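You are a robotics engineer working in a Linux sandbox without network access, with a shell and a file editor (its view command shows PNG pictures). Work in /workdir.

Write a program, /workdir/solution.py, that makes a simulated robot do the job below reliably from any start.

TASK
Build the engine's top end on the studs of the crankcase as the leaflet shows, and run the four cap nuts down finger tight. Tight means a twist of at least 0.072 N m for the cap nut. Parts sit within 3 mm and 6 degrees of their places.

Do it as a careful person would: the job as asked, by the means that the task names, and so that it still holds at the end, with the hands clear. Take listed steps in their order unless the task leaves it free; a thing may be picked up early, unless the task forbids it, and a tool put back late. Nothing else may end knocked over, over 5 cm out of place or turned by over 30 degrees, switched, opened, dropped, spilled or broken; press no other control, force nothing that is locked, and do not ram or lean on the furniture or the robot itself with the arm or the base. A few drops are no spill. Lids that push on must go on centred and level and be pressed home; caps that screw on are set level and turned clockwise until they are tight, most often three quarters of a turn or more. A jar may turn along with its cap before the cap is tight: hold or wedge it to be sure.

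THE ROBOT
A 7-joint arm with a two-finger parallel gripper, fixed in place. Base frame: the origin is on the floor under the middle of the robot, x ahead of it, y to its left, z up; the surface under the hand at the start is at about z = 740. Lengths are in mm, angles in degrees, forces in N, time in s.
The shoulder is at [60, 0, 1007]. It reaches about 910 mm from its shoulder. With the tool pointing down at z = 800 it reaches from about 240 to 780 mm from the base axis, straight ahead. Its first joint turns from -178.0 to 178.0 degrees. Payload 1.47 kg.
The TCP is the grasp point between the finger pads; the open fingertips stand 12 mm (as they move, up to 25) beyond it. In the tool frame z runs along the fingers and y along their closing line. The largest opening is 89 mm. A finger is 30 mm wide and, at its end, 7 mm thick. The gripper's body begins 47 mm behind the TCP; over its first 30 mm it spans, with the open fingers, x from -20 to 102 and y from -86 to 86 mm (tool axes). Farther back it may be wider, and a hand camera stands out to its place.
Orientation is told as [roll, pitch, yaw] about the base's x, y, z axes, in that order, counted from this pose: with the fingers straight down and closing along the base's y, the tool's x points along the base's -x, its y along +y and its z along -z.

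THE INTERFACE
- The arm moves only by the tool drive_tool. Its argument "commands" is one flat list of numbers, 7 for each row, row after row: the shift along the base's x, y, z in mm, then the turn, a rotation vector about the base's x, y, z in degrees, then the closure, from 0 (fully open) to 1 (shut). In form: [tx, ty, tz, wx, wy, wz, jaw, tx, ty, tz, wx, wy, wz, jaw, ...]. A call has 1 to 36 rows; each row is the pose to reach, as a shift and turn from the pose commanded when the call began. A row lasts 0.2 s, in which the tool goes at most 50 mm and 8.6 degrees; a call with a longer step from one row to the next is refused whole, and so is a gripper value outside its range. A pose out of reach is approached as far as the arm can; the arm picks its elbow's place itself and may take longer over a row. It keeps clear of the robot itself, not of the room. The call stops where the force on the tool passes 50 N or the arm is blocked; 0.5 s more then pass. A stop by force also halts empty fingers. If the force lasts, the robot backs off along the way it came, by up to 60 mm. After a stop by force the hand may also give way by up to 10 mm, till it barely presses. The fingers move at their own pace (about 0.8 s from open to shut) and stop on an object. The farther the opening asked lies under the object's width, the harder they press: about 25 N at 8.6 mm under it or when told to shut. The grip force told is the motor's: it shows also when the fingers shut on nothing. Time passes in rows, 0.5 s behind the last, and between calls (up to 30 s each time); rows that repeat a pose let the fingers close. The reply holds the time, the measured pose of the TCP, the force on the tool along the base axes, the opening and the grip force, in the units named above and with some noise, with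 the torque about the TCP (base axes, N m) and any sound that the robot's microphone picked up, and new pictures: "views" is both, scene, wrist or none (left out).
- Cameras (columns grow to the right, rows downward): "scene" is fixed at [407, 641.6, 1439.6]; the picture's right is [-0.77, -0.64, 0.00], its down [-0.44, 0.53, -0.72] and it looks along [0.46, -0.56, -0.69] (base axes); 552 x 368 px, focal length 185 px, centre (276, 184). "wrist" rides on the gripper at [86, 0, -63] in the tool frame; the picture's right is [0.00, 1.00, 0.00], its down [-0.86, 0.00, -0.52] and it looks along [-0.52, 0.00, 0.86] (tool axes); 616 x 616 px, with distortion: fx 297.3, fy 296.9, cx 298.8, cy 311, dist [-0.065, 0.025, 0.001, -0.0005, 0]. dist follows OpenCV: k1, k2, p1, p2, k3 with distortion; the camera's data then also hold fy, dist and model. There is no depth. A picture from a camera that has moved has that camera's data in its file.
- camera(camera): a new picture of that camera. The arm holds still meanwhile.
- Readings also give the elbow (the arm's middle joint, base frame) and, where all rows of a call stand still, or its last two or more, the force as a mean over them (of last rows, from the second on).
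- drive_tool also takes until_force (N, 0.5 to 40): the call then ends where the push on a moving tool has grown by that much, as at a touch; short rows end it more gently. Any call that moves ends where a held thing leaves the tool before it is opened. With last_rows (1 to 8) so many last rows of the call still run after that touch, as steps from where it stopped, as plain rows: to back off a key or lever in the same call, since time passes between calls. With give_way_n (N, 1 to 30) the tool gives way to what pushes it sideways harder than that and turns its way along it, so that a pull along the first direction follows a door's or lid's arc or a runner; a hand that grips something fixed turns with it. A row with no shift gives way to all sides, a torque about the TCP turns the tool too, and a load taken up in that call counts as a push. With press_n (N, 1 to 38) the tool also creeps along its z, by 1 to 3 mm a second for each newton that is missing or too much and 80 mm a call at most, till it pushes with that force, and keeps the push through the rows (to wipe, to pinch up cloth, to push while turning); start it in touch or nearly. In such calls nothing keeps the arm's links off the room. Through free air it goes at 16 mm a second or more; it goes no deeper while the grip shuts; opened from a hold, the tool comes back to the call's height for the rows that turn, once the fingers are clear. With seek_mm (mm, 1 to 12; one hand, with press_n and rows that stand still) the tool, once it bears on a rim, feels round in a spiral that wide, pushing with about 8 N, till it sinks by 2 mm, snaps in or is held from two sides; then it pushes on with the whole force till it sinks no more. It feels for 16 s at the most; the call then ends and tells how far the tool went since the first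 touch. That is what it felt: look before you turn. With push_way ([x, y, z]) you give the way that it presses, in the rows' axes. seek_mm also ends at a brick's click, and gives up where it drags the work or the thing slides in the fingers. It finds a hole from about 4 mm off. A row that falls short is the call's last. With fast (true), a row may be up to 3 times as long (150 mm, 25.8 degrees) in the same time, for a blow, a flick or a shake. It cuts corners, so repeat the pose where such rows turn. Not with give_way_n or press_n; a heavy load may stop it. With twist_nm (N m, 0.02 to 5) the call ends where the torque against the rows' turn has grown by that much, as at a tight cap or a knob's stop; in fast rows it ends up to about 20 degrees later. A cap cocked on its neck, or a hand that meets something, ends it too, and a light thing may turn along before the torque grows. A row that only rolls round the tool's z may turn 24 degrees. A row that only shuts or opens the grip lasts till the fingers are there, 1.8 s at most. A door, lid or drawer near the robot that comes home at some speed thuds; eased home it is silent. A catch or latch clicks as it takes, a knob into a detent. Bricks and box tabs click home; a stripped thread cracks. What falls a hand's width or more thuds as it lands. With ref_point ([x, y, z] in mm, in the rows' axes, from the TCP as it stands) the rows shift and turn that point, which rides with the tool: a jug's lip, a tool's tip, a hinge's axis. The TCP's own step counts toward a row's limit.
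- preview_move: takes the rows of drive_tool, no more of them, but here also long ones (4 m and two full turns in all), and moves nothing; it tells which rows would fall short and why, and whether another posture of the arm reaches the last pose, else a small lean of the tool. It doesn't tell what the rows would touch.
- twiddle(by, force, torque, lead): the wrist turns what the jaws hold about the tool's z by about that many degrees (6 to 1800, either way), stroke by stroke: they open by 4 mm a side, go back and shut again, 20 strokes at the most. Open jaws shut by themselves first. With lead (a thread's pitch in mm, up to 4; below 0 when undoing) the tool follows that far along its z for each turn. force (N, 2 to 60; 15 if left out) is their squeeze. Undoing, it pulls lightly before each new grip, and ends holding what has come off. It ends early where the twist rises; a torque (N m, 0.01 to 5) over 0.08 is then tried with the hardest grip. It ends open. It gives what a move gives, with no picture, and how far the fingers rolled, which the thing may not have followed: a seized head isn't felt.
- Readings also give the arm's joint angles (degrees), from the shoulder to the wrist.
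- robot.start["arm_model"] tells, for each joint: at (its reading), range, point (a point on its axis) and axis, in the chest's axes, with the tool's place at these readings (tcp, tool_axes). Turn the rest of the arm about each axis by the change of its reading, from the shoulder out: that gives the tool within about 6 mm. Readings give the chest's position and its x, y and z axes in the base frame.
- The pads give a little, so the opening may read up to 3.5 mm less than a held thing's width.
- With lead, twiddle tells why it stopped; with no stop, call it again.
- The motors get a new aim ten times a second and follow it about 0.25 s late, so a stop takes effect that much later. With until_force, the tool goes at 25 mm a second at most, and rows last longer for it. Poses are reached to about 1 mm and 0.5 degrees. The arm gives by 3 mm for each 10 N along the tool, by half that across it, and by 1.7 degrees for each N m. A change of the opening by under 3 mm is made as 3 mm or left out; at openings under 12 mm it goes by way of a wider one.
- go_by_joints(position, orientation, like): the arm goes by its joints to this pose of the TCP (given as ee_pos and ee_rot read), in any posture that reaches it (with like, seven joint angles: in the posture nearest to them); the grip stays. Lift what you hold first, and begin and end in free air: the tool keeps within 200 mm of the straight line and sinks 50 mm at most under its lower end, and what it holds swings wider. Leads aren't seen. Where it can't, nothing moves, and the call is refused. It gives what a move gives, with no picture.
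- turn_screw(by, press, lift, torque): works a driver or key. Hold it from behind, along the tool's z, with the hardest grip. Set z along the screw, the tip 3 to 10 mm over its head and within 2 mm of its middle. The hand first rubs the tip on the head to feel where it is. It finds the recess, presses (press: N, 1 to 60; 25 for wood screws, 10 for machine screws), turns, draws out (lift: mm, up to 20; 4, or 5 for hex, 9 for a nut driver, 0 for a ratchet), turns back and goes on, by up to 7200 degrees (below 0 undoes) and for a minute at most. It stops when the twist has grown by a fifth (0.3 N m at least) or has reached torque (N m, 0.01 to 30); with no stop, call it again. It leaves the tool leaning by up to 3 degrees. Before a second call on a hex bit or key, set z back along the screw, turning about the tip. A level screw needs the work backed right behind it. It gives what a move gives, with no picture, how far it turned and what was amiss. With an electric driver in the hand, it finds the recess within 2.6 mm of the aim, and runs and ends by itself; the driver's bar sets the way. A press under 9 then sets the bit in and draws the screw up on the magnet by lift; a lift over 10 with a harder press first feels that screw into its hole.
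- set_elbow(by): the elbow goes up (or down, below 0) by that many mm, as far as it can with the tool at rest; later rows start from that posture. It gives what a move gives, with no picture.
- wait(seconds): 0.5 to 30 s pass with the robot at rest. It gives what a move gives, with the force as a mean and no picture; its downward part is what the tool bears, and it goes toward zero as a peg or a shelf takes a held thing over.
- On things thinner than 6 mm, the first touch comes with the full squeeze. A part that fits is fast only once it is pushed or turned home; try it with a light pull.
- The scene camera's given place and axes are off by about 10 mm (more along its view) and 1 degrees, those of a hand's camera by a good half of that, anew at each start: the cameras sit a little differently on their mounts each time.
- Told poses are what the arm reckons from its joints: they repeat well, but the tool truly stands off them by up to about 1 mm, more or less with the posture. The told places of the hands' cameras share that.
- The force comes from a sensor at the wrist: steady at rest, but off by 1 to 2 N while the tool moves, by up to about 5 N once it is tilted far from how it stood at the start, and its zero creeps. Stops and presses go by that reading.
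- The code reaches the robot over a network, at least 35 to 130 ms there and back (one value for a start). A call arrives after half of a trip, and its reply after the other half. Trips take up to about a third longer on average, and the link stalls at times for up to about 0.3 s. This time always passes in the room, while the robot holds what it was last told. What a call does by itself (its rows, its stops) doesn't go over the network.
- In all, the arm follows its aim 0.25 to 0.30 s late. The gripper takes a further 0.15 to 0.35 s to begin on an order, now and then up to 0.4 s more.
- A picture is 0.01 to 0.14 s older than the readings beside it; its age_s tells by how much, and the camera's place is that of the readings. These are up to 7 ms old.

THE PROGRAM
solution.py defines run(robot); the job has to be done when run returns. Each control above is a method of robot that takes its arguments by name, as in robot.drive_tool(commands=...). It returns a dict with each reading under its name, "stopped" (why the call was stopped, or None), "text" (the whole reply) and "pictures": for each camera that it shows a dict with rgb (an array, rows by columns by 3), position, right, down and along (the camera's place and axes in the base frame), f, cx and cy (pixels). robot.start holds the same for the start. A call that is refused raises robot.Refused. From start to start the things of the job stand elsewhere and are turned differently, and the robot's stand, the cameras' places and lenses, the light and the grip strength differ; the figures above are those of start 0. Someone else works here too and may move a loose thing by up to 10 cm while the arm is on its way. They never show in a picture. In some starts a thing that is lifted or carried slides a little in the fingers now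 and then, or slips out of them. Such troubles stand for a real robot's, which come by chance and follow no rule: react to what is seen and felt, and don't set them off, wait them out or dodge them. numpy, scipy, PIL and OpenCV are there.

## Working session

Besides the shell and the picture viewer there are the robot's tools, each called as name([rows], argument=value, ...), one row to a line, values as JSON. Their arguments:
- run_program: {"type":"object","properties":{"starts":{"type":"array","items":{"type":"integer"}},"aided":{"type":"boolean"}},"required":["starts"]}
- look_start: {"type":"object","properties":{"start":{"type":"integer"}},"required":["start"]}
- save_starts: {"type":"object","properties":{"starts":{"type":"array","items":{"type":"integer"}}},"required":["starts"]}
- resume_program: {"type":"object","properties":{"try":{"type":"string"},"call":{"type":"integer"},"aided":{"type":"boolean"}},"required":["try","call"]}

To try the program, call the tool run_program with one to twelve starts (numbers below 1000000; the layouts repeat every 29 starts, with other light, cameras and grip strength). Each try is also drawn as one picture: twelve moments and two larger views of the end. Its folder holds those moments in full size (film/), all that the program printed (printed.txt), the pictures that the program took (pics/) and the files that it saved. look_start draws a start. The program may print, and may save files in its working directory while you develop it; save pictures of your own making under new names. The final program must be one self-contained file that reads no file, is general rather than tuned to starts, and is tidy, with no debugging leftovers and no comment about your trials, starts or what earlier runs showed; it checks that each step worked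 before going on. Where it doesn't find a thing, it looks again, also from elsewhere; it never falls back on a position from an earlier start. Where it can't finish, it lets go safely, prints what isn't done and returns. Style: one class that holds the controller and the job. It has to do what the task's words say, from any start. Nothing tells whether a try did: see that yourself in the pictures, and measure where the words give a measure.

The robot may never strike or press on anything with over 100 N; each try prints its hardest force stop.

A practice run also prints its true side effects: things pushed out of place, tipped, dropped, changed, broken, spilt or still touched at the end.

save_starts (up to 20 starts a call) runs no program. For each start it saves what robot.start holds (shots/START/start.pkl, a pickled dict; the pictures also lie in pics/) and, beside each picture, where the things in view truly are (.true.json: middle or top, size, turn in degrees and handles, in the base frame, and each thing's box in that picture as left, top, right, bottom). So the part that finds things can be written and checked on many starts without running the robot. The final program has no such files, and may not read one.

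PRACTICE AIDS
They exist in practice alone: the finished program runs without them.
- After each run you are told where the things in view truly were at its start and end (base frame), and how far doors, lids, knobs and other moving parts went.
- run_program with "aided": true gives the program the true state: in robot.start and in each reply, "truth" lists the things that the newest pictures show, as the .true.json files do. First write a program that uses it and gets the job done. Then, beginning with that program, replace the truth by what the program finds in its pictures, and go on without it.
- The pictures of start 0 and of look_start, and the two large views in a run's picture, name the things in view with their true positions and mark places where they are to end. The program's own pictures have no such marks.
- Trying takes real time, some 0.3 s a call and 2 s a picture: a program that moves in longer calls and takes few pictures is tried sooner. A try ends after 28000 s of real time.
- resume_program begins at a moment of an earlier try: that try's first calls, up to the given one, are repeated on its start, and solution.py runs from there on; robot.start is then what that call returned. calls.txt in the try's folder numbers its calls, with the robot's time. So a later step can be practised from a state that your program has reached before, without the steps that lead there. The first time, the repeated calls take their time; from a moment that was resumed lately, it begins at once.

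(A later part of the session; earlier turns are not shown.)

```bash
cd /workdir; wc -l src/*.py; cat src/00_head.py src/05_parts.py src/10_init.py src/20_motion.py
```

```text
   208 src/00_head.py
   138 src/05_parts.py
    28 src/10_init.py
   117 src/20_motion.py
   126 src/30_camera.py
    90 src/40_edges.py
    98 src/45_relief.py
   265 src/50_finding.py
   100 src/55_travel.py
   145 src/57_looking.py
   274 src/60_grasps.py
   167 src/65_dragging.py
   160 src/70_handling.py
   161 src/80_job.py
  2077 total
"""Builds an engine's top end on the studs of its crankcase.

Lengths are in mm and angles in degrees. A pose is a 4 x 4 matrix. A part's frame
has its origin on the cylinder's axis in its top face, x away from the chain
tunnel and z up; the engine's frame is the same, on the crankcase's deck.
"""
import contextlib
import functools
import heapq
import itertools
import re

import cv2
import numpy as np
from scipy import fft
from scipy.optimize import least_squares
from scipy.spatial.transform import Rotation

UP = np.array([0.0, 0.0, 1.0])
TOOL_DOWN = np.diag([-1.0, 1.0, -1.0])
ON_ITS_SIDE = np.array([[0.0, 0.0, 1.0], [0.0, 1.0, 0.0], [-1.0, 0.0, 0.0]])
FULL_OPEN = 88.8
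CAMERA_PITCH = 31.2
SHADE_STEPS = np.float32(4000)
BENCH_SHADE = np.sqrt(np.float32([88, 100, 80]))


class Mishap(Exception):
    """A step didn't go as planned; it may be tried again."""


class Record:
    """A bundle of named values that equals only itself."""

    def __init__(self, **values):
        self.__dict__.update(values)


def unit(v):
    v = np.asarray(v, float)
    return v / np.maximum(np.linalg.norm(v, axis=-1, keepdims=True), 1e-9)


def spin(vector):
    """Rotation matrix of a rotation vector."""
    return cv2.Rodrigues(np.radians(np.asarray(vector, float)))[0]


def turn_of(matrix):
    """Rotation vector of a rotation matrix."""
    return Rotation.from_matrix(matrix[:3, :3]).as_rotvec(degrees=True)


def pose(position=(0, 0, 0), rotation=None):
    result = np.eye(4)
    result[:3, 3] = position
    if rotation is not None:
        result[:3, :3] = rotation
    return result


def flat(x, y, z, yaw=0.0):
    return pose((x, y, z), spin((0, 0, yaw)))


def inverse(frame):
    return pose(-frame[:3, :3].T @ frame[:3, 3], frame[:3, :3].T)


def carry(frame, points):
    return np.asarray(points, float) @ frame[:3, :3].T + frame[:3, 3]


def shifted(frame, shift):
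    return pose(frame[:3, 3] + shift, frame[:3, :3])


def gap(a, b):
    """Distance and angle between two poses."""
    return np.linalg.norm(b[:3, 3] - a[:3, 3]), np.linalg.norm(turn_of(b @ inverse(a)))


def blend(a, b, part):
    return pose(a[:3, 3] + part * (b[:3, 3] - a[:3, 3]), spin(part * turn_of(b @ inverse(a))) @ a[:3, :3])


def heading(vector):
    return np.degrees(np.arctan2(vector[1], vector[0]))


def bearing(angle):
    return np.array([np.cos(np.radians(angle)), np.sin(np.radians(angle)), 0.0])


def wrap(angle):
    return (angle + 180.0) % 360.0 - 180.0


def angle_between(a, b):
    return np.degrees(np.arccos(np.clip(unit(a) @ unit(b), -1, 1)))


def attitude(side, lean=0.0, roll=0.0):
    """Tool axes with the camera toward the heading `side` and the hand leaning that way."""
    return spin((0, 0, side + 180)) @ spin((0, -lean, 0)) @ spin((roll, 0, 0)) @ TOOL_DOWN


def tip_reach(width):
    """How far the fingertips stand beyond the TCP; they move on an arc."""
    swing = 35.5 - (FULL_OPEN - width) / 2
    return np.sqrt(55.0 ** 2 - swing ** 2) - 30.0


def first(entry):
    return entry[0]


def climb(rate, values, moves, steps):
    """Raises rate(values) by trying each move at each step size; returns the rate and the values."""
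    best = rate(values)
    for step in steps:
        for move in itertools.chain(*zip(moves, -moves)):
            while (score := rate(values + step * move)) > best:
                values, best = values + step * move, score
    return best, values


def disc(radius):
    x, y = np.mgrid[-int(radius):int(radius) + 1, -int(radius):int(radius) + 1]
    return (np.hypot(x, y) <= radius + 0.25).astype(np.uint8)


def peaks(score, radius, least):
    """Indices of the local maxima above a level, the highest first."""
    score = score.astype(np.float32)
    tops = np.argwhere((score > least) & (score >= cv2.dilate(score, disc(radius))))
    return [tuple(top) for top in tops[np.argsort(-score[tuple(tops.T)])]]


def light_of(shades):
    """Logarithm of the brightness. Shades are the square roots of red, green and blue."""
    return 2 * np.log(shades.mean(-1))


def tint_of(shades):
    """Logarithms of red over green and of green over blue."""
    return -2 * np.diff(np.log(shades), axis=-1)


def brass_of(shades):
    red, yellow = np.moveaxis(tint_of(shades), -1, 0)
    return np.clip((yellow - np.maximum(np.abs(red), 0.2) - 0.15) / 0.2, 0, 1)


def steel_of(shades):
    red, yellow = np.moveaxis(tint_of(shades), -1, 0)
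    grey = 0.18 - np.maximum(np.abs(red - 0.05) - 0.02, np.abs(yellow - 0.04))
    return np.clip(np.minimum(red - 0.5 * yellow + 0.14, grey) / 0.08, 0, 1)


def circling(radius):
    """Rows that go round three times in a circle that grows and shrinks again, and rock about the vertical."""
    phase = np.linspace(0, 6 * np.pi, 34)
    rows = np.zeros((len(phase), 6))
    rows[:, [0, 1, 5]] = np.sin(np.outer(phase, (1, 1, 1.4)) + (0, np.pi / 2, 0))
    return radius * np.abs(np.sin(phase / 6))[:, None] ** 0.5 * rows


def lying(frame):
    return abs(frame[2, 2]) < 0.7


def corners(low, high):
    return np.array(list(itertools.product(*zip(low, high))), float)


def hand_pieces(width):
    """The hand as hexahedra in the tool frame: four corners at each of two levels."""
    def prism(x0, y0, z0, x1, y1, z1):
        return np.array([[x, y, z] for xs, ys, z in ((x0, y0, z0), (x1, y1, z1))
                         for x in xs for y in ys], float)

    tip, half = tip_reach(width), width / 2
    finger = [prism((-15, 15), (half, half + 7), tip, (-15, 15), (half, half + 7), tip - 15),
              prism((-16, 16), (half, half + 10), tip - 15, (-16, 16), (half, half + 11), tip - 38),
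              prism((-16, 16), (half + 2, half + 20), tip - 38, (-16, 16), (half + 2, half + 30), tip - 55),
              prism((-8, 8), (half + 5, half + 36), tip - 55, (-8, 8), (25, half + 42), tip - 80)]
    body = [prism((-20, 29), (-49, 49), -47, (-38, 38), (-45, 45), -150),
            prism((-58, -20), (-17, 17), -77, (-58, -20), (-17, 17), -116),
            prism((80, 100), (-20, 20), -52, (72, 110), (-20, 20), -75),
            prism((60, 110), (-20, 20), -75, (30, 90), (-20, 20), -115)]
    return finger + [piece * (1, -1, 1) for piece in finger] + body


@functools.cache
def hand_points(width, fineness=1):
    """Points on the fingers and on the rest of the hand, close enough that no stud fits between them."""
    def skin(piece, spacing):
        piece = piece.reshape(2, 2, 2, 3)
        counts = [int(np.linalg.norm(np.diff(piece, axis=axis), axis=-1).max() / spacing) + 2 for axis in range(3)]
        a, b, c = (np.linspace((1, 0), (0, 1), count) for count in counts)
        outer = np.pad(np.zeros(np.subtract(counts, 2), bool), 1, constant_values=True)
        return np.einsum("ai,bj,ck,ijkn->abcn", a, b, c, piece)[outer]

    pieces = hand_pieces(width)
    return [np.asfortranarray(np.vstack([skin(piece, spacing / fineness) for piece in group]), np.float32)
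            for group, spacing in ((pieces[:8], 4.5), (pieces[8:], 7))]


def stroke(vertices, z=0.0):
    """Points and tangents along a line of (x, y) vertices."""
    vertices = np.c_[vertices, np.full(len(vertices), z)]
    pieces = []
    for start, end in zip(vertices, vertices[1:]):
        count = int(np.linalg.norm(end - start) / 2.5) + 1
        parts = (np.arange(count)[:, None] + 0.5) / count
        pieces.append(np.c_[start + parts * (end - start), np.tile(unit(end - start), (count, 1))])
    return np.vstack(pieces)


def ring(x, y, radius, z=0.0):
    angles = np.linspace(0, 2 * np.pi, int(2 * radius) + 12, endpoint=False)
    cos, sin, zero = np.cos(angles), np.sin(angles), np.zeros_like(angles)
    return np.c_[x + radius * cos, y + radius * sin, z + zero, -sin, cos, zero]


def both_sides(vertices, z=0.0):
    return [stroke(np.multiply(vertices, (1, side)), z) for side in (1, -1)]


def window(left, right, half):
    return both_sides([(left, 0), (left, half - 2), (left + 2, half), (right - 2, half), (right, half - 2), (right, 0)])


def box(left, right, half, top=0.0, y=0.0, depth=0.0):
    return corners((left, y - half, top - depth), (right, y + half, top))


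def flat_part(name, height, lines, solids, tint=None):
    """A part known by the lines of its top face. A solid is a convex outline followed by its openings."""
    return Record(name=name, height=height, lines=np.vstack(lines), solids=solids, tint=tint, profile=None, least=0.5)


def turned_part(name, least, profile, rims):
    """A part known by its (z, radius) profile and the rims that show; its origin is on its axis."""
    profile = np.array(profile, float)
    cloud = np.vstack([ring(0, 0, radius, z) for z, radius in profile])[:, :3]
    return Record(name=name, height=profile[-1, 0], lines=np.vstack([ring(0, 0, radius, z) for z, radius in rims]),
                  solids=[[cloud]], tint=None, profile=profile, least=least)


def gasket(name, height, openings, lines, tint):
    outlines = [np.vstack(outline)[:, :3] for outline in [RIM] + openings]
    return flat_part(name, height, RIM + WIDE_HOLES + sum(openings, lines), [outlines], tint)


DECK, PISTON_TOP, STUD_TIP = 100.0, 39.0, 153.5
STUDS = np.array([(28.0, 27.0), (-28.0, -27.0), (28.0, -27.0), (-28.0, 27.0)])
RIM = both_sides([(-63.1, 0), (-62.1, 23.8), (-58.2, 27.2), (-50.5, 28.1), (-43.4, 31), (-34.4, 36.3), (-15, 37.1),
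                  (15, 37.1), (34.5, 35.9), (37.3, 32.4), (38.3, 0)])
TUNNEL = window(-55.7, -42.2, 20.6)
WIDE_HOLES = [ring(x, y, 5.1) for x, y in STUDS]
HOLES = [ring(x, y, 3.5) for x, y in STUDS]
BOSSES = [ring(x, y, 8.0) for x, y in STUDS]
RAILS = (-135, -89, -23, 23, 89, 135)

BASE_GASKET = gasket("base gasket", 1.0, [TUNNEL, [ring(0, 0, 28.2)]], [], (-0.35, 0.3))
FIRE_GASKET = gasket("fire ring gasket", 1.5, [TUNNEL, [ring(0, 0, 25.2)]], [ring(0, 0, 28.5)], (0.07, 0.05))
COVER_GASKET = gasket("cover gasket", 1.0, [window(-55.7, 28, 18.6)], [], (0.72, 0.75))
BARREL = flat_part("barrel", 76.0, RIM + TUNNEL + WIDE_HOLES[:2] + HOLES[2:] + [ring(0, 0, 25.0)],
                   [[box(-63, 47.5, 46, depth=76)]])
HEAD = flat_part("head", 52.0,
                 RIM + HOLES + both_sides([(-56, 0), (-56, 16.7), (-54, 18.7), (-38, 18.7), (-38, 13)])
                 + both_sides([(-28, 13), (-28, 18.7), (16, 18.7), (16, 13)]) + both_sides([(27.7, 0), (27.7, 16)]),
                 [[box(-63, 47.5, 46, depth=52), box(-27, 15, 18.7)], [box(-27, 15, 18.7, -19.5)]])
COVER = flat_part("cover", 25.0,
                  [boss[np.abs(boss[:, 1]) > 22] for boss in BOSSES] + HOLES
                  + both_sides([(-58.4, 0), (-58.4, 21.5), (-35, 21.5)]) + both_sides([(-21, 21.5), (21, 21.5)])
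                  + both_sides([(31.5, 0), (31.5, 19)]),
                  [[box(-63, 38, 37, -21, depth=4)], [box(-59, 32, 22)]] + [[boss[:, :3]] for boss in BOSSES])
BLOCK = flat_part("block", 12.0,
                  both_sides([(-145, 0), (-145, 42), (145, 42), (145, 0)])
                  + [ring(x, 20, 5.1) for x in (-128, -88, -48, -8)],
                  [[box(-145, 145, 42)]] + [[box(x - 5, x + 5, 3.5, 7, y)] for x in (62, 116) for y in (-11, 11)])
RACK = flat_part("rack", 12.0,
                 [stroke([(side * 52, y - 4), (side * 66, y - 4), (side * 66, y + 4), (side * 52, y + 4)])
                  for y in RAILS for side in (-1, 1)]
                 + [stroke([(x, -130), (x, 130)], -6) for x in (-64, -54, 54, 64)],
                 [[box(-66, 66, 4, 0, y)] for y in RAILS] + [[box(x - 5, x + 5, 139, -5)] for x in (-59, 59)])
CASE_BODY = (-66, 52, 55, 81)
CASE_BLOCKS = ((-100, 88, 72, 8), (-13, 2, 69, 43), (-60, 50, 62, 50), CASE_BODY, (-66, 44, 43, 91), (-64, 39, 38, DECK))
CASE_POSTS = ([(x, y, 7.5, 14) for x in (-88, 76) for y in (-60, 60)] + [(x, y, 3, DECK + STUD_TIP) for x, y in STUDS]
              + [(0, 0, 25, DECK + PISTON_TOP)])
CRANKCASE = flat_part("crankcase", DECK, RIM + TUNNEL + [ring(0, 0, 25.0, PISTON_TOP)],
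                      [[box(left, right, half, top - DECK)] for left, right, half, top in CASE_BLOCKS]
                      + [[ring(x, y, radius, top - DECK)[:, :3]] for x, y, radius, top in CASE_POSTS])
DRUM_SIZES, DRUM_AXIS = ((52, 74, 34), (-88, -66, 38), (-93, -88, 9)), -50.0
DRUMS = flat_part("the crankcase's round ends", 0.0, RIM,
                  [[box(left, right, radius * bearing(angle)[0], DRUM_AXIS + radius * bearing(angle + 15)[1])]
                   for left, right, radius in DRUM_SIZES for angle in range(0, 90, 15)])
FIXTURES = (CRANKCASE, DRUMS, BLOCK, RACK)
DOWEL = turned_part("dowel", 0.35, [(0, 5), (16, 5)], [(0, 5), (16, 5), (16, 3.4), (0, 3.4)])
NUT = turned_part("cap nut", 0.6, [(0, 7.7), (1.5, 7.7), (1.5, 6.5), (9.5, 6.5), (9.5, 6), (10.5, 6), (12.8, 5.55),
                              (14.7, 4.25), (16, 2.3), (16.5, 0.3)], [(0, 7.7), (1.5, 7.7), (9.5, 6.5)])
CAMSHAFT = turned_part("camshaft", 0.35, [(-39, 15.5), (-34, 15.5), (-34, 7), (-23, 7), (-23, 13), (-15, 13), (-15, 7),
                                    (-5, 7), (-5, 10), (5, 10), (5, 7), (13, 7), (13, 10), (23, 10), (23, 7), (31, 7),
                                    (31, 13), (39, 13)],
                       [(-39, 15.5), (-34, 15.5), (-23, 13), (-15, 13), (-5, 10), (5, 10), (13, 10), (23, 10),
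                        (31, 13), (39, 13)])
GASKETS, CASTINGS = (BASE_GASKET, FIRE_GASKET, COVER_GASKET), (BARREL, HEAD, COVER)
STACK = ([(DOWEL, pose((*stud, -8))) for stud in STUDS[:2]]
         + [(BASE_GASKET, pose((0, 0, 1))), (BARREL, pose((0, 0, 65)))]
         + [(DOWEL, pose((*stud, 57))) for stud in STUDS[:2]]
         + [(FIRE_GASKET, pose((0, 0, 66.5))), (HEAD, pose((0, 0, 118.5))),
            (CAMSHAFT, pose((-14.3, 0, 118), ON_ITS_SIDE)), (COVER_GASKET, pose((0, 0, 119.5))),
            (COVER, pose((0, 0, 144.5)))]
         + [(NUT, pose((*stud, 144.5))) for stud in STUDS])
TOUCH_SPOTS = {COVER: [(-45, 0, 0), (-12, 0, 0), (20, 0, 0)], BARREL: [(0, -31, 0), (0, 31, 0), (32, 0, 0), (-34, 0, 0)],
               HEAD: [(0, -28, 0), (0, 28, 0), (33, 0, 0)]}
DRAG_PRESS = {BARREL: 20, HEAD: 20, COVER: 9}
METALS = {NUT: brass_of, DOWEL: steel_of}
NUT_LYING = 98.0
RESTS = {NUT: {0: 0, 10: 0.3, 20: 1, 30: 2.5, NUT_LYING: 7, 80: 8, 120: 8},
         DOWEL: {0: 0, 10: 1, 18: 3, 90: 7}, CAMSHAFT: {90: 0}}
LEAFLET_LEAN, LEAFLET_HEIGHT = 26.0, 270.0
MARGINS, CRAMPED = (1, 3, 6, 10, 16, 24), (3.0, 1.2, 0.4, 0.0)
BOWL = np.vstack([ring(0, 0, np.sin(angle), -np.cos(angle))[:, :3] for angle in np.radians([10, 30, 50, 70, 90])])
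FOREARM = np.array([(0, -8), (0, 28), (0, 62), (45, 20), (45, 60), (90, 15), (90, 55), (135, 30), (180, 8), (225, 0), (270, 0)])
JOINT_RESERVE = np.array([(10, 10), (10, 10), (10, 10), (18, 8), (15, 15), (10, 10), (18, 18)])
TALLEST, CRUISE, CEILING, FARTHEST = 85.0, 310.0, 440.0, 930.0
HOVER, SLANT_IN, DOWEL_FALL = 22.0, 35.0, 26.0
DETOUR, AWKWARD = 7.0, 25.0
NUT_TWIST = 0.12
PRESSING_WIDTH = 65.0
AREA, SEARCHED = np.array([560, 460]), np.array([400, 320])


@functools.cache
def bulk(part):
    """Points all over a part's outside, or over the box that holds it."""
    cloud = np.vstack([solid[0] for solid in part.solids])
    if part.profile is not None:
        return cloud
    low, high = cloud.min(0), cloud.max(0)
    xs, ys = (np.linspace(a, b, int((b - a) / 12) + 2) for a, b in zip(low[:2], high))
    return np.array(list(itertools.product(xs, ys, (-part.height, 0))))


class TopEndBuilder:
    """The controller and the job."""

    def __init__(self, robot):
        self.robot = robot
        start = robot.start
        self.read(start)
        self.jaw = 0.0
        self.aim = self.tool
        model = start["arm_model"]
        chest = np.array(start["chest position"])
        self.arm = Record(at=np.array(model["at"]), limits=np.array(model["range"]),
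                          points=np.array(model["point"]) + chest, axes=unit(model["axis"]),
                          tool=self.tool.copy())
        self.shoulder = self.arm.points[0]
        self.mount = self.told_axes = None
        self.balance = np.ones(3, np.float32)
        self.bench = 740.0
        self.area = self.to_cells = self.engine = self.drums = self.ground = self.bench_top = None
        self.overviews = []
        self.things = []
        self.built = []
        self.held = self.strayed = None
        self.failed = []
        self.doubtful = []
        self.scans = 0

    # ------------------------------------------------------------------ kinematics

    def forward(self, joints):
        """The tool's pose, and each joint's point and axis."""
        rotation, shift, points, axes = np.eye(3), np.zeros(3), [], []
        for point, axis, angle in zip(self.arm.points, self.arm.axes, joints - self.arm.at):
            points.append(rotation @ point + shift)
            axes.append(rotation @ axis)
            rotation = rotation @ spin(axis * angle)
            shift = points[-1] - rotation @ point
        return pose(shift, rotation) @ self.arm.tool, np.array(points), np.array(axes)

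    def solve(self, goal, seed=None):
        """Elbow-up joint angles for a tool pose, or None."""
        wrist = carry(goal, (0, 0, -247)) - self.shoulder
        if np.linalg.norm(wrist) > 722:
            return None
        if seed is None:
            azimuth = heading(wrist)
            seed = [azimuth, 10, 0, 100, 0, 80, wrap(azimuth - heading(goal[:3, 1]) - 90)]
        joints = np.array(seed, float)
        ease = np.array([1, 1, 0.05, 1, 1, 1, 1])
        for _ in range(25):
            tool, points, axes = self.forward(joints)
            error = np.r_[(goal[:3, 3] - tool[:3, 3]) / 300, np.radians(turn_of(goal @ inverse(tool)))]
            if np.abs(error).max() < 1e-3:
                break
            jacobian = np.vstack([np.cross(axes, tool[:3, 3] - points).T / 300, axes.T]) * ease
            step = ease * (jacobian.T @ np.linalg.solve(jacobian @ jacobian.T + 2e-4 * np.eye(6), error))
            joints += np.degrees(step * min(1.0, 0.5 / np.abs(step).max()))
        else:
            return None
        return joints

    def posture(self, goal, seed=None, spare=1.0):
        """Joint angles for a pose that keep so much of the usual reserve from their limits, or None."""
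        joints = self.solve(goal, seed)
        if joints is None:
            return None
        low, high = (self.arm.limits + spare * JOINT_RESERVE * (1, -1)).T
        return joints if np.all((low < joints) & (joints < high)) and joints[5] > 12 * spare else None

    # ------------------------------------------------------------------ moving

    def read(self, reply):
        rotation = Rotation.from_euler("xyz", reply["ee_rot"], degrees=True).as_matrix()
        self.tool = pose(reply["ee_pos"], rotation @ TOOL_DOWN)
        self.joints = np.array(reply["joint angles"], float)
        self.force = np.array(reply.get("mean force", reply["wrist_force"]), float)
        self.width = reply["gripper_width"]
        self.reply = reply
        return reply

    def call(self, control, **arguments):
        try:
            return self.read(getattr(self.robot, control)(**arguments))
        except self.robot.Refused as refusal:
            self.aim = self.tool
            raise Mishap(f"a move was refused: {refusal}") from None

    def drive(self, rows, **options):
        return self.call("drive_tool", commands=[float(value) for row in rows for value in (*row, self.jaw)], **options)

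    def pause(self, rows=1, **options):
        return self.drive(np.zeros((rows, 6)), **options)

    def swing(self, goal, joints):
        """Goes to a pose by the joints; False if the robot finds no way there."""
        angles = Rotation.from_matrix(goal[:3, :3] @ TOOL_DOWN).as_euler("xyz", degrees=True)
        try:
            self.call("go_by_joints", position=goal[:3, 3].tolist(), orientation=angles.tolist(), like=joints.tolist())
        except Mishap:
            return False
        self.aim = self.tool if self.reply["stopped"] else goal
        self.check_hold()
        return True

    def follow(self, path, **options):
        """Drives through poses, one to a row; False if it stopped or fell short."""
        for start in range(0, len(path), 22):
            poses = path[start:start + 22]
            rows = [np.r_[goal[:3, 3] - self.aim[:3, 3], turn_of(goal @ inverse(self.aim))] for goal in poses]
            stopped = self.drive(rows, **options)["stopped"]
            arrived = not stopped and np.all(np.less(gap(self.tool, poses[-1]), (6, 3)))
            self.aim = poses[-1] if arrived else self.tool
            self.check_hold()
            if not arrived:
                return False
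        return True

    def glide(self, goal, pace=30.0, **options):
        """A straight move of `pace` mm a row at the most."""
        length, angle = gap(self.aim, goal)
        count = int(max(length / pace, angle / min(7.5, pace / 3))) + 1
        return self.follow([blend(self.aim, goal, part / count) for part in range(1, count + 1)], **options)

    def settle(self, goal, pace=30.0):
        """A straight move through free air, corrected for what the arm gives under its load."""
        for _ in range(4):
            if not self.glide(goal, pace):
                return False
            length, angle = gap(self.tool, goal)
            if length < 0.6 and angle < 0.35:
                break
            self.aim = blend(self.aim, self.tool, 1.0 if length > 1.3 else 0.5)
        return length < 2

    def set_width(self, width):
        self.jaw = float(np.clip(1 - width / FULL_OPEN, 0, 1))
        self.pause()
        self.pause(2)

    def check_hold(self):
        if self.held and (self.width < self.held.least or "left" in (self.reply["stopped"] or "")):
            self.strayed, self.held = self.held.thing.part, None
            raise Mishap(f"the {self.strayed.name} has left the fingers")
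```

```bash
cd /workdir; cat src/50_finding.py src/55_travel.py
```

```text
    # ------------------------------------------------------------------ finding things

    def showing(self, views, point, relief, most=4):
        """The views that show a point best."""
        over = np.r_[point[:2], max(point[2] + 8, self.lookup(relief, point))]
        good = [view for view in views if self.rectify(view, point[None])[1][0]
                and self.in_sight(relief, view.eye[:3, 3], over)]
        return sorted(good, key=lambda view: np.linalg.norm(view.eye[:3, 3] - point))[:most]

    def zone_grid(self, zone, level, step):
        return self.lattice(shifted(zone.frame, level * UP), *zone.half, step)

    def blend_views(self, views, grid, relief, measure):
        """The mean of a measure of the views' shades over a grid; the steeper a view, the more it counts."""
        total, count, coarse = 0, 1e-3, grid[::4, ::4]
        for view in views:
            shades, seen = self.rectify(view, grid)
            eye = view.eye[:3, 3]
            weight = unit(eye - coarse)[..., 2] ** 6 * (0.02 + self.in_sight(relief, eye, coarse))
            weight = cv2.resize(weight, seen.shape[::-1]) * cv2.erode(seen.astype(np.uint8), disc(3))
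            total, count = total + weight * measure(shades), count + weight
        return total / count

    def spot_flat(self, views, zone, relief, part):
        """Looks for the lines of a part's top face among the edges seen at that height."""
        def directions(image):
            doubled = np.sum((cv2.Sobel(image, -1, 1, 0) + 1j * cv2.Sobel(image, -1, 0, 1)) ** 2, -1)
            return doubled / (np.abs(doubled) + 8)

        grid = self.zone_grid(zone, part.height + (RACK.height if part.tint else 0), 2)
        field = self.blend_views(views, grid, relief, directions)
        field = cv2.GaussianBlur(field.real, (0, 0), 0.7) + 1j * cv2.GaussianBlur(field.imag, (0, 0), 0.7)
        size = [fft.next_fast_len(length + 80) for length in field.shape]
        spectrum = fft.fft2(field.astype(np.complex64), size)
        points, tangents = part.lines[:, 0] + 1j * part.lines[:, 1], part.lines[:, 3] + 1j * part.lines[:, 4]
        best, yaws = np.zeros(field.shape), np.zeros(field.shape)
        for yaw in np.arange(0, 360, 240 / np.abs(points).max()):
            turn = np.exp(1j * np.radians(yaw))
            pattern, cells = np.zeros(size, np.complex64), np.round(points * turn / 2)
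            np.add.at(pattern, (cells.imag.astype(int), cells.real.astype(int)), -(tangents * turn) ** 2 / len(points))
            score = fft.ifft2(spectrum * fft.fft2(pattern).conj()).real[:len(field), :field.shape[1]]
            yaws[score > best] = yaw
            best = np.maximum(best, score)
        return [(best[top], pose(grid[top], zone.frame[:3, :3]) @ flat(0, 0, 0, yaws[top]))
                for top in peaks(best, 8, 0.08)[:5]]

    def spot_patches(self, views, zone, relief, part):
        """Looks for small patches of a part's metal; the guesses have it on its side."""
        guesses, grids = [], [self.zone_grid(zone, level, 2) for level in ((7, 19) if part is NUT else (5, 15))]
        if part is NUT and self.built:
            grids.append(grids[0] + (self.lookup(relief, grids[0]) - self.bench)[..., None] * UP)
        for grid in grids:
            metal = self.blend_views(views, grid, relief, METALS[part]) * self.open_to(part, relief, grid)
            score = cv2.GaussianBlur(metal, (0, 0), 1.5) - 2 * cv2.GaussianBlur(metal, (0, 0), 7)
            guesses += [(score[top], pose(grid[top], ON_ITS_SIDE) @ pose(-part.height / 2 * UP))
                        for top in peaks(score, 5, 0.1)]
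        return guesses

    def open_to(self, part, relief, points):
        """Where metal that is seen may be the part's: many of the known things are as grey as a dowel."""
        return (part is NUT) | (self.lookup(relief, points) < points[..., 2] - 1.3)

    def spot_bores(self, views, zone, relief, part):
        """Looks for a bright rim round a dark bore, a dowel's height over whatever can bear it."""
        def rims(shades):
            light = light_of(shades)
            around = np.sort([np.roll(light, step, (0, 1)) for step in np.int32(ring(0, 0, 4.2)[::2, :2].round())], 0)
            return np.clip(around[1] - cv2.blur(light, (3, 3)), 0, 0.6)

        guesses = []
        for level in (0, 8, 12.5):
            grid = self.zone_grid(zone, level + part.height, 1)
            bears = np.abs(self.lookup(relief, grid) - self.bench - level) < 3
            score = self.blend_views(views, grid, relief, rims) * cv2.dilate(bears.astype(np.uint8), disc(2))
            guesses += [(score[top], pose(grid[top] - part.height * UP)) for top in peaks(score, 6, 0.06)]
        return guesses

    def spot_bands(self, views, zone, relief, part):
        """Looks for the camshaft's four bright bands and its black sprocket."""
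        spots = [[(x, y, 0) for x in part.profile[:, 0].reshape(-1, 2).mean(1)] for y in (-5, 0, 5)]
        guesses = []
        for level in (23, 33):
            grid = self.zone_grid(zone, level, 1.5)
            light = cv2.blur(self.blend_views(views, grid, relief, light_of), (2, 2))
            best, yaws = np.zeros(light.shape), np.zeros(light.shape)
            for yaw in range(0, 360, 6):
                steps = np.int32(np.round(carry(flat(0, 0, 0, yaw), spots) / 1.5))
                score = self.banding(np.mean([[np.roll(light, -step[1::-1], (0, 1)) for step in row]
                                              for row in steps], 0))
                yaws[score > best] = yaw
                best = np.maximum(best, score)
            best *= self.lookup(relief, grid) < self.bench + 20
            guesses += [(best[top], pose(grid[top] - 8 * UP, zone.frame[:3, :3] @ spin((0, 0, yaws[top])) @ ON_ITS_SIDE))
                        for top in peaks(best, 8, 0.05)]
        return guesses

    @staticmethod
    def banding(levels):
        """How much the camshaft's bands stand out, from the light on each of its nine sections."""
        bands, gaps = levels[2::2], levels[1::2]
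        steps = np.minimum(bands - gaps, np.concatenate([bands[:-1] - gaps[1:], bands[-1:] - gaps[-1:]]))
        return np.minimum(0.5 * (bands.min(0) - levels[0]), steps.min(0) + steps.mean(0))

    def light(self, view, points):
        return light_of(self.rectify(view, points)[0])

    def contrast(self, views, part, frame):
        """How clearly a dowel's bore or the camshaft's bands show."""
        def light(view, points):
            return self.light(view, carry(frame, points))

        results = []
        for view in views:
            eye = carry(inverse(frame), view.eye[:3, 3])
            if part is DOWEL:
                rim, bore = (light(view, ring(0, 0, radius, DOWEL.height * (eye[2] > 0))[:, :3]) for radius in (4.2, 1))
                results.append(0.5 * (np.percentile(rim, 25) - bore.mean()))
            else:
                z, radius = part.profile.reshape(-1, 2, 2).mean(1).T
                levels = np.array([light(view, np.c_[np.outer(radius, bearing(heading(eye) + turn)[:2]), z])
                                   for turn in range(-50, 51, 20)])
                results.append(self.banding(np.r_[np.sort(levels[:, 0])[1], levels[:, 1:].mean(0)]))
        return np.percentile(results, 70)

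    def sheen(self, views, frame):
        """How much a bright streak along a dowel stands out from both its flanks."""
        streaks = []
        for view in views:
            side = heading(carry(inverse(frame), view.eye[:3, 3]))
            skin = [[5 * bearing(side + turn) + z * UP for z in range(4, 13, 2)] for turn in range(-75, 76, 15)]
            light = np.median(self.light(view, carry(frame, skin)), 1)
            streaks.append(np.max(light - np.maximum(np.minimum.accumulate(light), np.minimum.accumulate(light[::-1])[::-1])))
        return np.mean(streaks)

    def gasket_tint(self, views, frame):
        """The colour of a gasket's two long sides."""
        spots = carry(frame, [(x, y, 0) for x in range(-14, 15, 4) for y in (-33, 33)])
        samples = [tint_of(shades)[seen] for shades, seen in (self.rectify(view, spots) for view in views)]
        return np.median(np.vstack(samples + [np.zeros((1, 2))]), 0)

    def weigh(self, views, part, guess, relief):
        """A thing fitted near a guess; its score tells how well the pictures bear it out."""
        if part is NUT:
            return self.weigh_patch(views, part, guess, relief)
        if part is DOWEL and lying(guess):
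            thing = self.weigh_patch(views, part, guess, relief)
            thing.pose = self.fit_part(views, part, thing.pose, (1.5, 1.5, 1, 3, 3, 8), (3, 2, 2))[0]
            thing.score *= min(self.sheen(views, thing.pose) / 0.42, 1)
            return thing
        if part is DOWEL:
            frame, score = self.fit_part(views, part, guess, (2, 2, 0.7, 2, 2, 2), (3, 2, 2))
        else:
            slack = (3, 3, 4, 8, 8, 4) if part is CAMSHAFT else (3, 3, 1.5, 1, 1, 4)
            frame, score = self.fit_part(views, part, guess, slack)
        if part.tint and np.linalg.norm(self.gasket_tint(views, frame) - part.tint) > 0.25:
            score = 0.0
        if part.profile is not None:
            score *= np.clip(self.contrast(views, part, frame) / 0.25, 0, 1)
        return Record(part=part, pose=frame, score=score, relaid=0)

    def weigh_patch(self, views, part, guess, relief):
        """Tries the ways a small part can rest round the guess's middle against its metal in the pictures."""
        middle = self.middle(part, guess)
        overlap = self.metal_overlap(views, part, middle, relief)
        supports = self.lookup(relief, middle + ring(0, 0, 4)[:, :3])

        def placed(tilt, values):
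            return pose(middle + values[:3], spin((0, 0, 8 * values[3])) @ spin((0, tilt, 0))) @ pose(-part.height / 2 * UP)

        def tried(tilt, values, steps):
            def rate(trial):
                frame = placed(tilt, trial)
                return overlap(frame) - 0.012 * np.abs(carry(frame, bulk(part))[:, 2].min() - supports).min()

            return *climb(rate, values, np.eye(4)[:4 if tilt % 180 else 3], steps), tilt

        on_side, *standing = (NUT_LYING, 0, 180) if part is NUT else (90,)
        centred = tried(0, np.zeros(4), (3, 1.5))[1]
        turned = max((tried(on_side, centred + (0, 0, 0, yaw / 8), (1,)) for yaw in range(0, 360, 45)), key=first)[1]
        starts = [(on_side, turned)] + [(tilt, centred) for tilt in standing]
        if part is NUT and np.linalg.norm(carry(inverse(self.engine), middle)[:2] - STUDS, axis=1).min() < 5:
            starts = [(0, centred + (0, 0, lift, 0)) for lift in (0, 3, 6)]
        score, values, tilt = max((tried(*start, (1, 0.5, 0.5, 0.25)) for start in starts), key=first)
        return Record(part=part, pose=placed(tilt, values), score=score, relaid=0)

    def metal_overlap(self, views, part, middle, relief):
        """A function that tells how well a part at a pose covers the metal that is seen at it and close round it."""
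        cloud = bulk(part)
        pieces = [cloud[cloud[:, 2] < 2], cloud[np.hypot(cloud[:, 0], cloud[:, 1]) < 7]]
        patches = []
        for view in views:
            centre = self.project(view, middle)
            step = view.lens[0, 0] / carry(inverse(view.eye), middle)[2] / 2
            pixels = centre + step * np.moveaxis(np.mgrid[-36:37, -36:37][::-1], 0, -1)
            rays = self.sight_lines(view, pixels).reshape(*pixels.shape[:2], 3) @ view.eye[:3, :3].T
            points = view.eye[:3, 3] + rays * (middle[2] - view.eye[2, 3]) / rays[..., 2:]
            metal = METALS[part](self.shades(view, pixels)) * self.open_to(part, relief, points)
            seen = self.unhidden(view, pixels) & (part is NUT or self.in_sight(relief, view.eye[:3, 3], points))
            patches.append((view, centre, step, metal, seen))

        def overlap(frame):
            shared, either = 0, 1e-6
            for view, centre, step, metal, seen in patches:
                shape = np.zeros(metal.shape, np.uint8)
                for piece in pieces:
                    pixels = (self.project(view, carry(frame, piece)) - centre) / step + 36
                    cv2.fillConvexPoly(shape, cv2.convexHull(np.int32(16 * pixels + 0.5)), 255, cv2.LINE_AA, 4)
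                near = seen * np.minimum(cv2.blur(shape, (29, 29)) / 40, 1)
                shared += np.sum(near * np.minimum(shape / 255, metal))
                either += np.sum(near * np.maximum(shape / 255, metal))
            return shared / either

        return overlap

    def find_fitted(self, views, part, seat):
        """The score and pose of a part that is on its seat or has stuck over it."""
        entry = self.entry_height(part, seat)
        if part is NUT:
            nut = self.weigh_patch(views, part, seat, np.full_like(self.ground, seat[2, 3]))
            return nut.score, nut.pose
        if part is DOWEL:
            frames = [shifted(seat, lift * UP) for lift in range(-2, 12)]
            return max(((self.rim_glint(views, frame), frame) for frame in frames), key=first)
        lifts = (0, 6, 12) if part is CAMSHAFT else np.arange(0, entry, 7)
        fits = [self.fit_part(views, part, shifted(seat, lift * UP), (2, 2, 4, 5, 5, 3)) for lift in lifts]
        return max(((share, frame) for frame, share in fits), key=first)

    def rim_glint(self, views, frame):
        """How clearly the bright rim of a dowel shows round a stud."""
        results = []
        for view in views:
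            side = heading(carry(inverse(frame), view.eye[:3, 3]))
            arc = np.array([bearing(side + turn) for turn in range(-100, 101, 20)])
            rim, wall, stud = (self.light(view, carry(frame, radius * arc + (DOWEL.height + z) * UP))
                               for radius, z in ((4.3, -1), (5, -4.5), (3, 2.5)))
            results.append(5 * np.clip(rim - np.maximum(wall, stud), -0.1, 0.3).mean())
        return np.mean(results)

    def detect(self, views, part, zone, count=1, anew=None):
        """Up to `count` things of a kind in a zone, besides the known ones; one of those may be sought anew."""
        relief, found = self.relief([anew]), []
        spotters = {NUT: [self.spot_patches], DOWEL: [self.spot_bores, self.spot_patches], CAMSHAFT: [self.spot_bands]}
        guesses = [sorted(spot(views, zone, relief, part), key=first, reverse=True)[:14]
                   for spot in spotters.get(part, [self.spot_flat])]
        for promise, guess in itertools.chain(*guesses):
            near = self.showing(views, self.middle(part, guess), relief)
            if len(near) > (part.profile is not None) and np.linalg.norm((guess[:3, 3] - self.shoulder)[:2]) < FARTHEST:
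                thing = self.weigh(near, part, guess, relief)
                thing.score -= 0.15 * (len(near) == 1)
                doubts = sum(np.linalg.norm(place - self.middle(part, thing.pose)) < 10 for place in self.doubtful)
                doubts += 0.7 * (part is DOWEL and lying(guess))
                found.append((thing.score + promise / 2 - 0.3 * doubts, thing))
        chosen = []
        for _, thing in sorted(found, key=first, reverse=True):
            others = [self.middle(part, other.pose) for other in chosen + self.things
                      if other.part is part and other is not anew]
            apart = all(np.linalg.norm((self.middle(part, thing.pose) - other)[:2]) > 11 for other in others)
            if apart and thing.score > part.least:
                chosen.append(thing)
        return chosen[:count]

    @staticmethod
    def middle(part, frame):
        return carry(frame, (0, 0, 0 if part.profile is None else part.profile[[0, -1], 0].mean()))

    # ------------------------------------------------------------------ getting about

    def ascent(self, tool, joints, height, spare=0.7):
        """Steps from a pose up toward a height over the bench, drawn sideways only as far as the reach demands."""
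        way = [Record(tool=tool, joints=joints, drawn=False)]
        outward = unit((tool[:3, 3] - self.shoulder) * (1, 1, 0))
        while (last := way[-1]).tool[2, 3] < self.bench + height:
            for pull in (0, -6, -12, 8, -20, -30, 20):
                tool = shifted(last.tool, 25 * UP + pull * outward)
                if (joints := self.posture(tool, last.joints, spare)) is not None:
                    way.append(Record(tool=tool, joints=joints, drawn=last.drawn or pull != 0))
                    break
            else:
                break
        return way

    def crossing(self, start, end):
        """Steps from one posture to another, with all joints turning evenly."""
        errors = [step.tool @ inverse(self.forward(step.joints)[0]) for step in (start, end)]

        def step_at(part):
            joints = start.joints + part * (end.joints - start.joints)
            return Record(tool=blend(*errors, part) @ self.forward(joints)[0], joints=joints)

        probes = [step_at(part).tool for part in np.linspace(0, 1, 9)]
        count = int(8 * np.max([np.divide(gap(a, b), (30, 7)) for a, b in zip(probes, probes[1:])])) + 1
        return [step_at(part) for part in np.linspace(0, 1, count + 1)]

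    def skyline(self):
        """The chart to travel by: a part may have been put anywhere since it was last seen."""
        return [np.maximum(layer, self.bench + TALLEST) for layer in self.chart()]

    def clears(self, skyline, tool, joints, least=15):
        load = carry(self.held.grip, bulk(self.held.thing.part)) if self.held else None
        return self.leeway(skyline, tool, self.width, 3, joints, load) >= least

    def route(self, goal):
        """The legs of the lowest clear way to a pose: up, across and down."""
        skyline = self.skyline()
        ways = [self.ascent(self.aim, self.joints, CEILING, -1), self.ascent(goal, self.solve(goal), CEILING)]
        for height in np.arange(max(self.aim[2, 3], goal[2, 3]), max(way[-1].tool[2, 3] for way in ways) + 25, 25):
            up, down = (way[:1 + sum(step.tool[2, 3] < height - 1 for step in way)] for way in ways)
            across = self.crossing(up[-1], down[-1])
            if all(self.clears(skyline, step.tool, step.joints) for step in across):
                return up, across, down[::-1]
        raise Mishap("there is no clear way for the arm")

    def travel(self, goal):
        for _ in range(3):
            up, across, down = self.route(goal)
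            if all(self.follow([step.tool for step in leg[1:]]) for leg in (up, across)):
                self.raise_elbow(down[0].joints)
                if self.follow([step.tool for step in down[1:]]):
                    return
            if self.reply["stopped"]:
                raise Mishap(f"the arm was stopped on its way: {self.reply['stopped']}")
        raise Mishap("the arm fell short of its way")

    def raise_elbow(self, joints):
        """Brings the arm back to the planned posture, if its elbow has strayed on the way."""
        if np.linalg.norm(self.forward(joints)[1][3] - self.forward(self.joints)[1][3]) > 30:
            skyline = self.skyline()
            way = self.crossing(Record(tool=self.aim, joints=self.joints), Record(tool=self.aim, joints=joints))
            if all(self.clears(skyline, step.tool, step.joints, 0) for step in way):
                self.swing(self.aim, joints)

    def rise(self):
        """Goes up till the hand and its load are clear of everything."""
        fingers = carry(self.aim, hand_points(round(self.width))[0])
        if min(self.drum_gap(fingers + lift * UP) for lift in (10, 20, 30)) < 2:
            self.glide(self.aim @ pose(-SLANT_IN * UP), 5, until_force=20)
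        skyline, path = self.skyline(), []
        for step in self.ascent(self.aim, self.joints, CEILING, -1):
            path.append(step.tool)
            if self.clears(skyline, step.tool, step.joints):
                break
        return len(path) < 2 or self.glide(path[1], 8) and self.follow(path[2:])

    def approach(self, goal):
        """Travels to the first clear place over a pose; returns the steps down from there."""
        skyline, path = self.skyline(), []
        for step in self.ascent(goal, self.solve(goal), CEILING):
            path.append(step.tool)
            if len(path) > 1 and self.clears(skyline, step.tool, step.joints):
                break
        self.travel(path[-1])
        return path[-2::-1]

    def lower_by_steps(self, path):
        """Goes down, feeling for anything in the way."""
        if not self.follow(path, until_force=7):
            raise Mishap("something is in the hand's way down")
        self.settle(self.aim)

    def close_in(self, goal):
        """The last, slow step down; returns how far the tool stayed off."""
        if self.glide(goal, 5, until_force=6):
            self.settle(goal)
        return gap(self.tool, goal)[0]
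```

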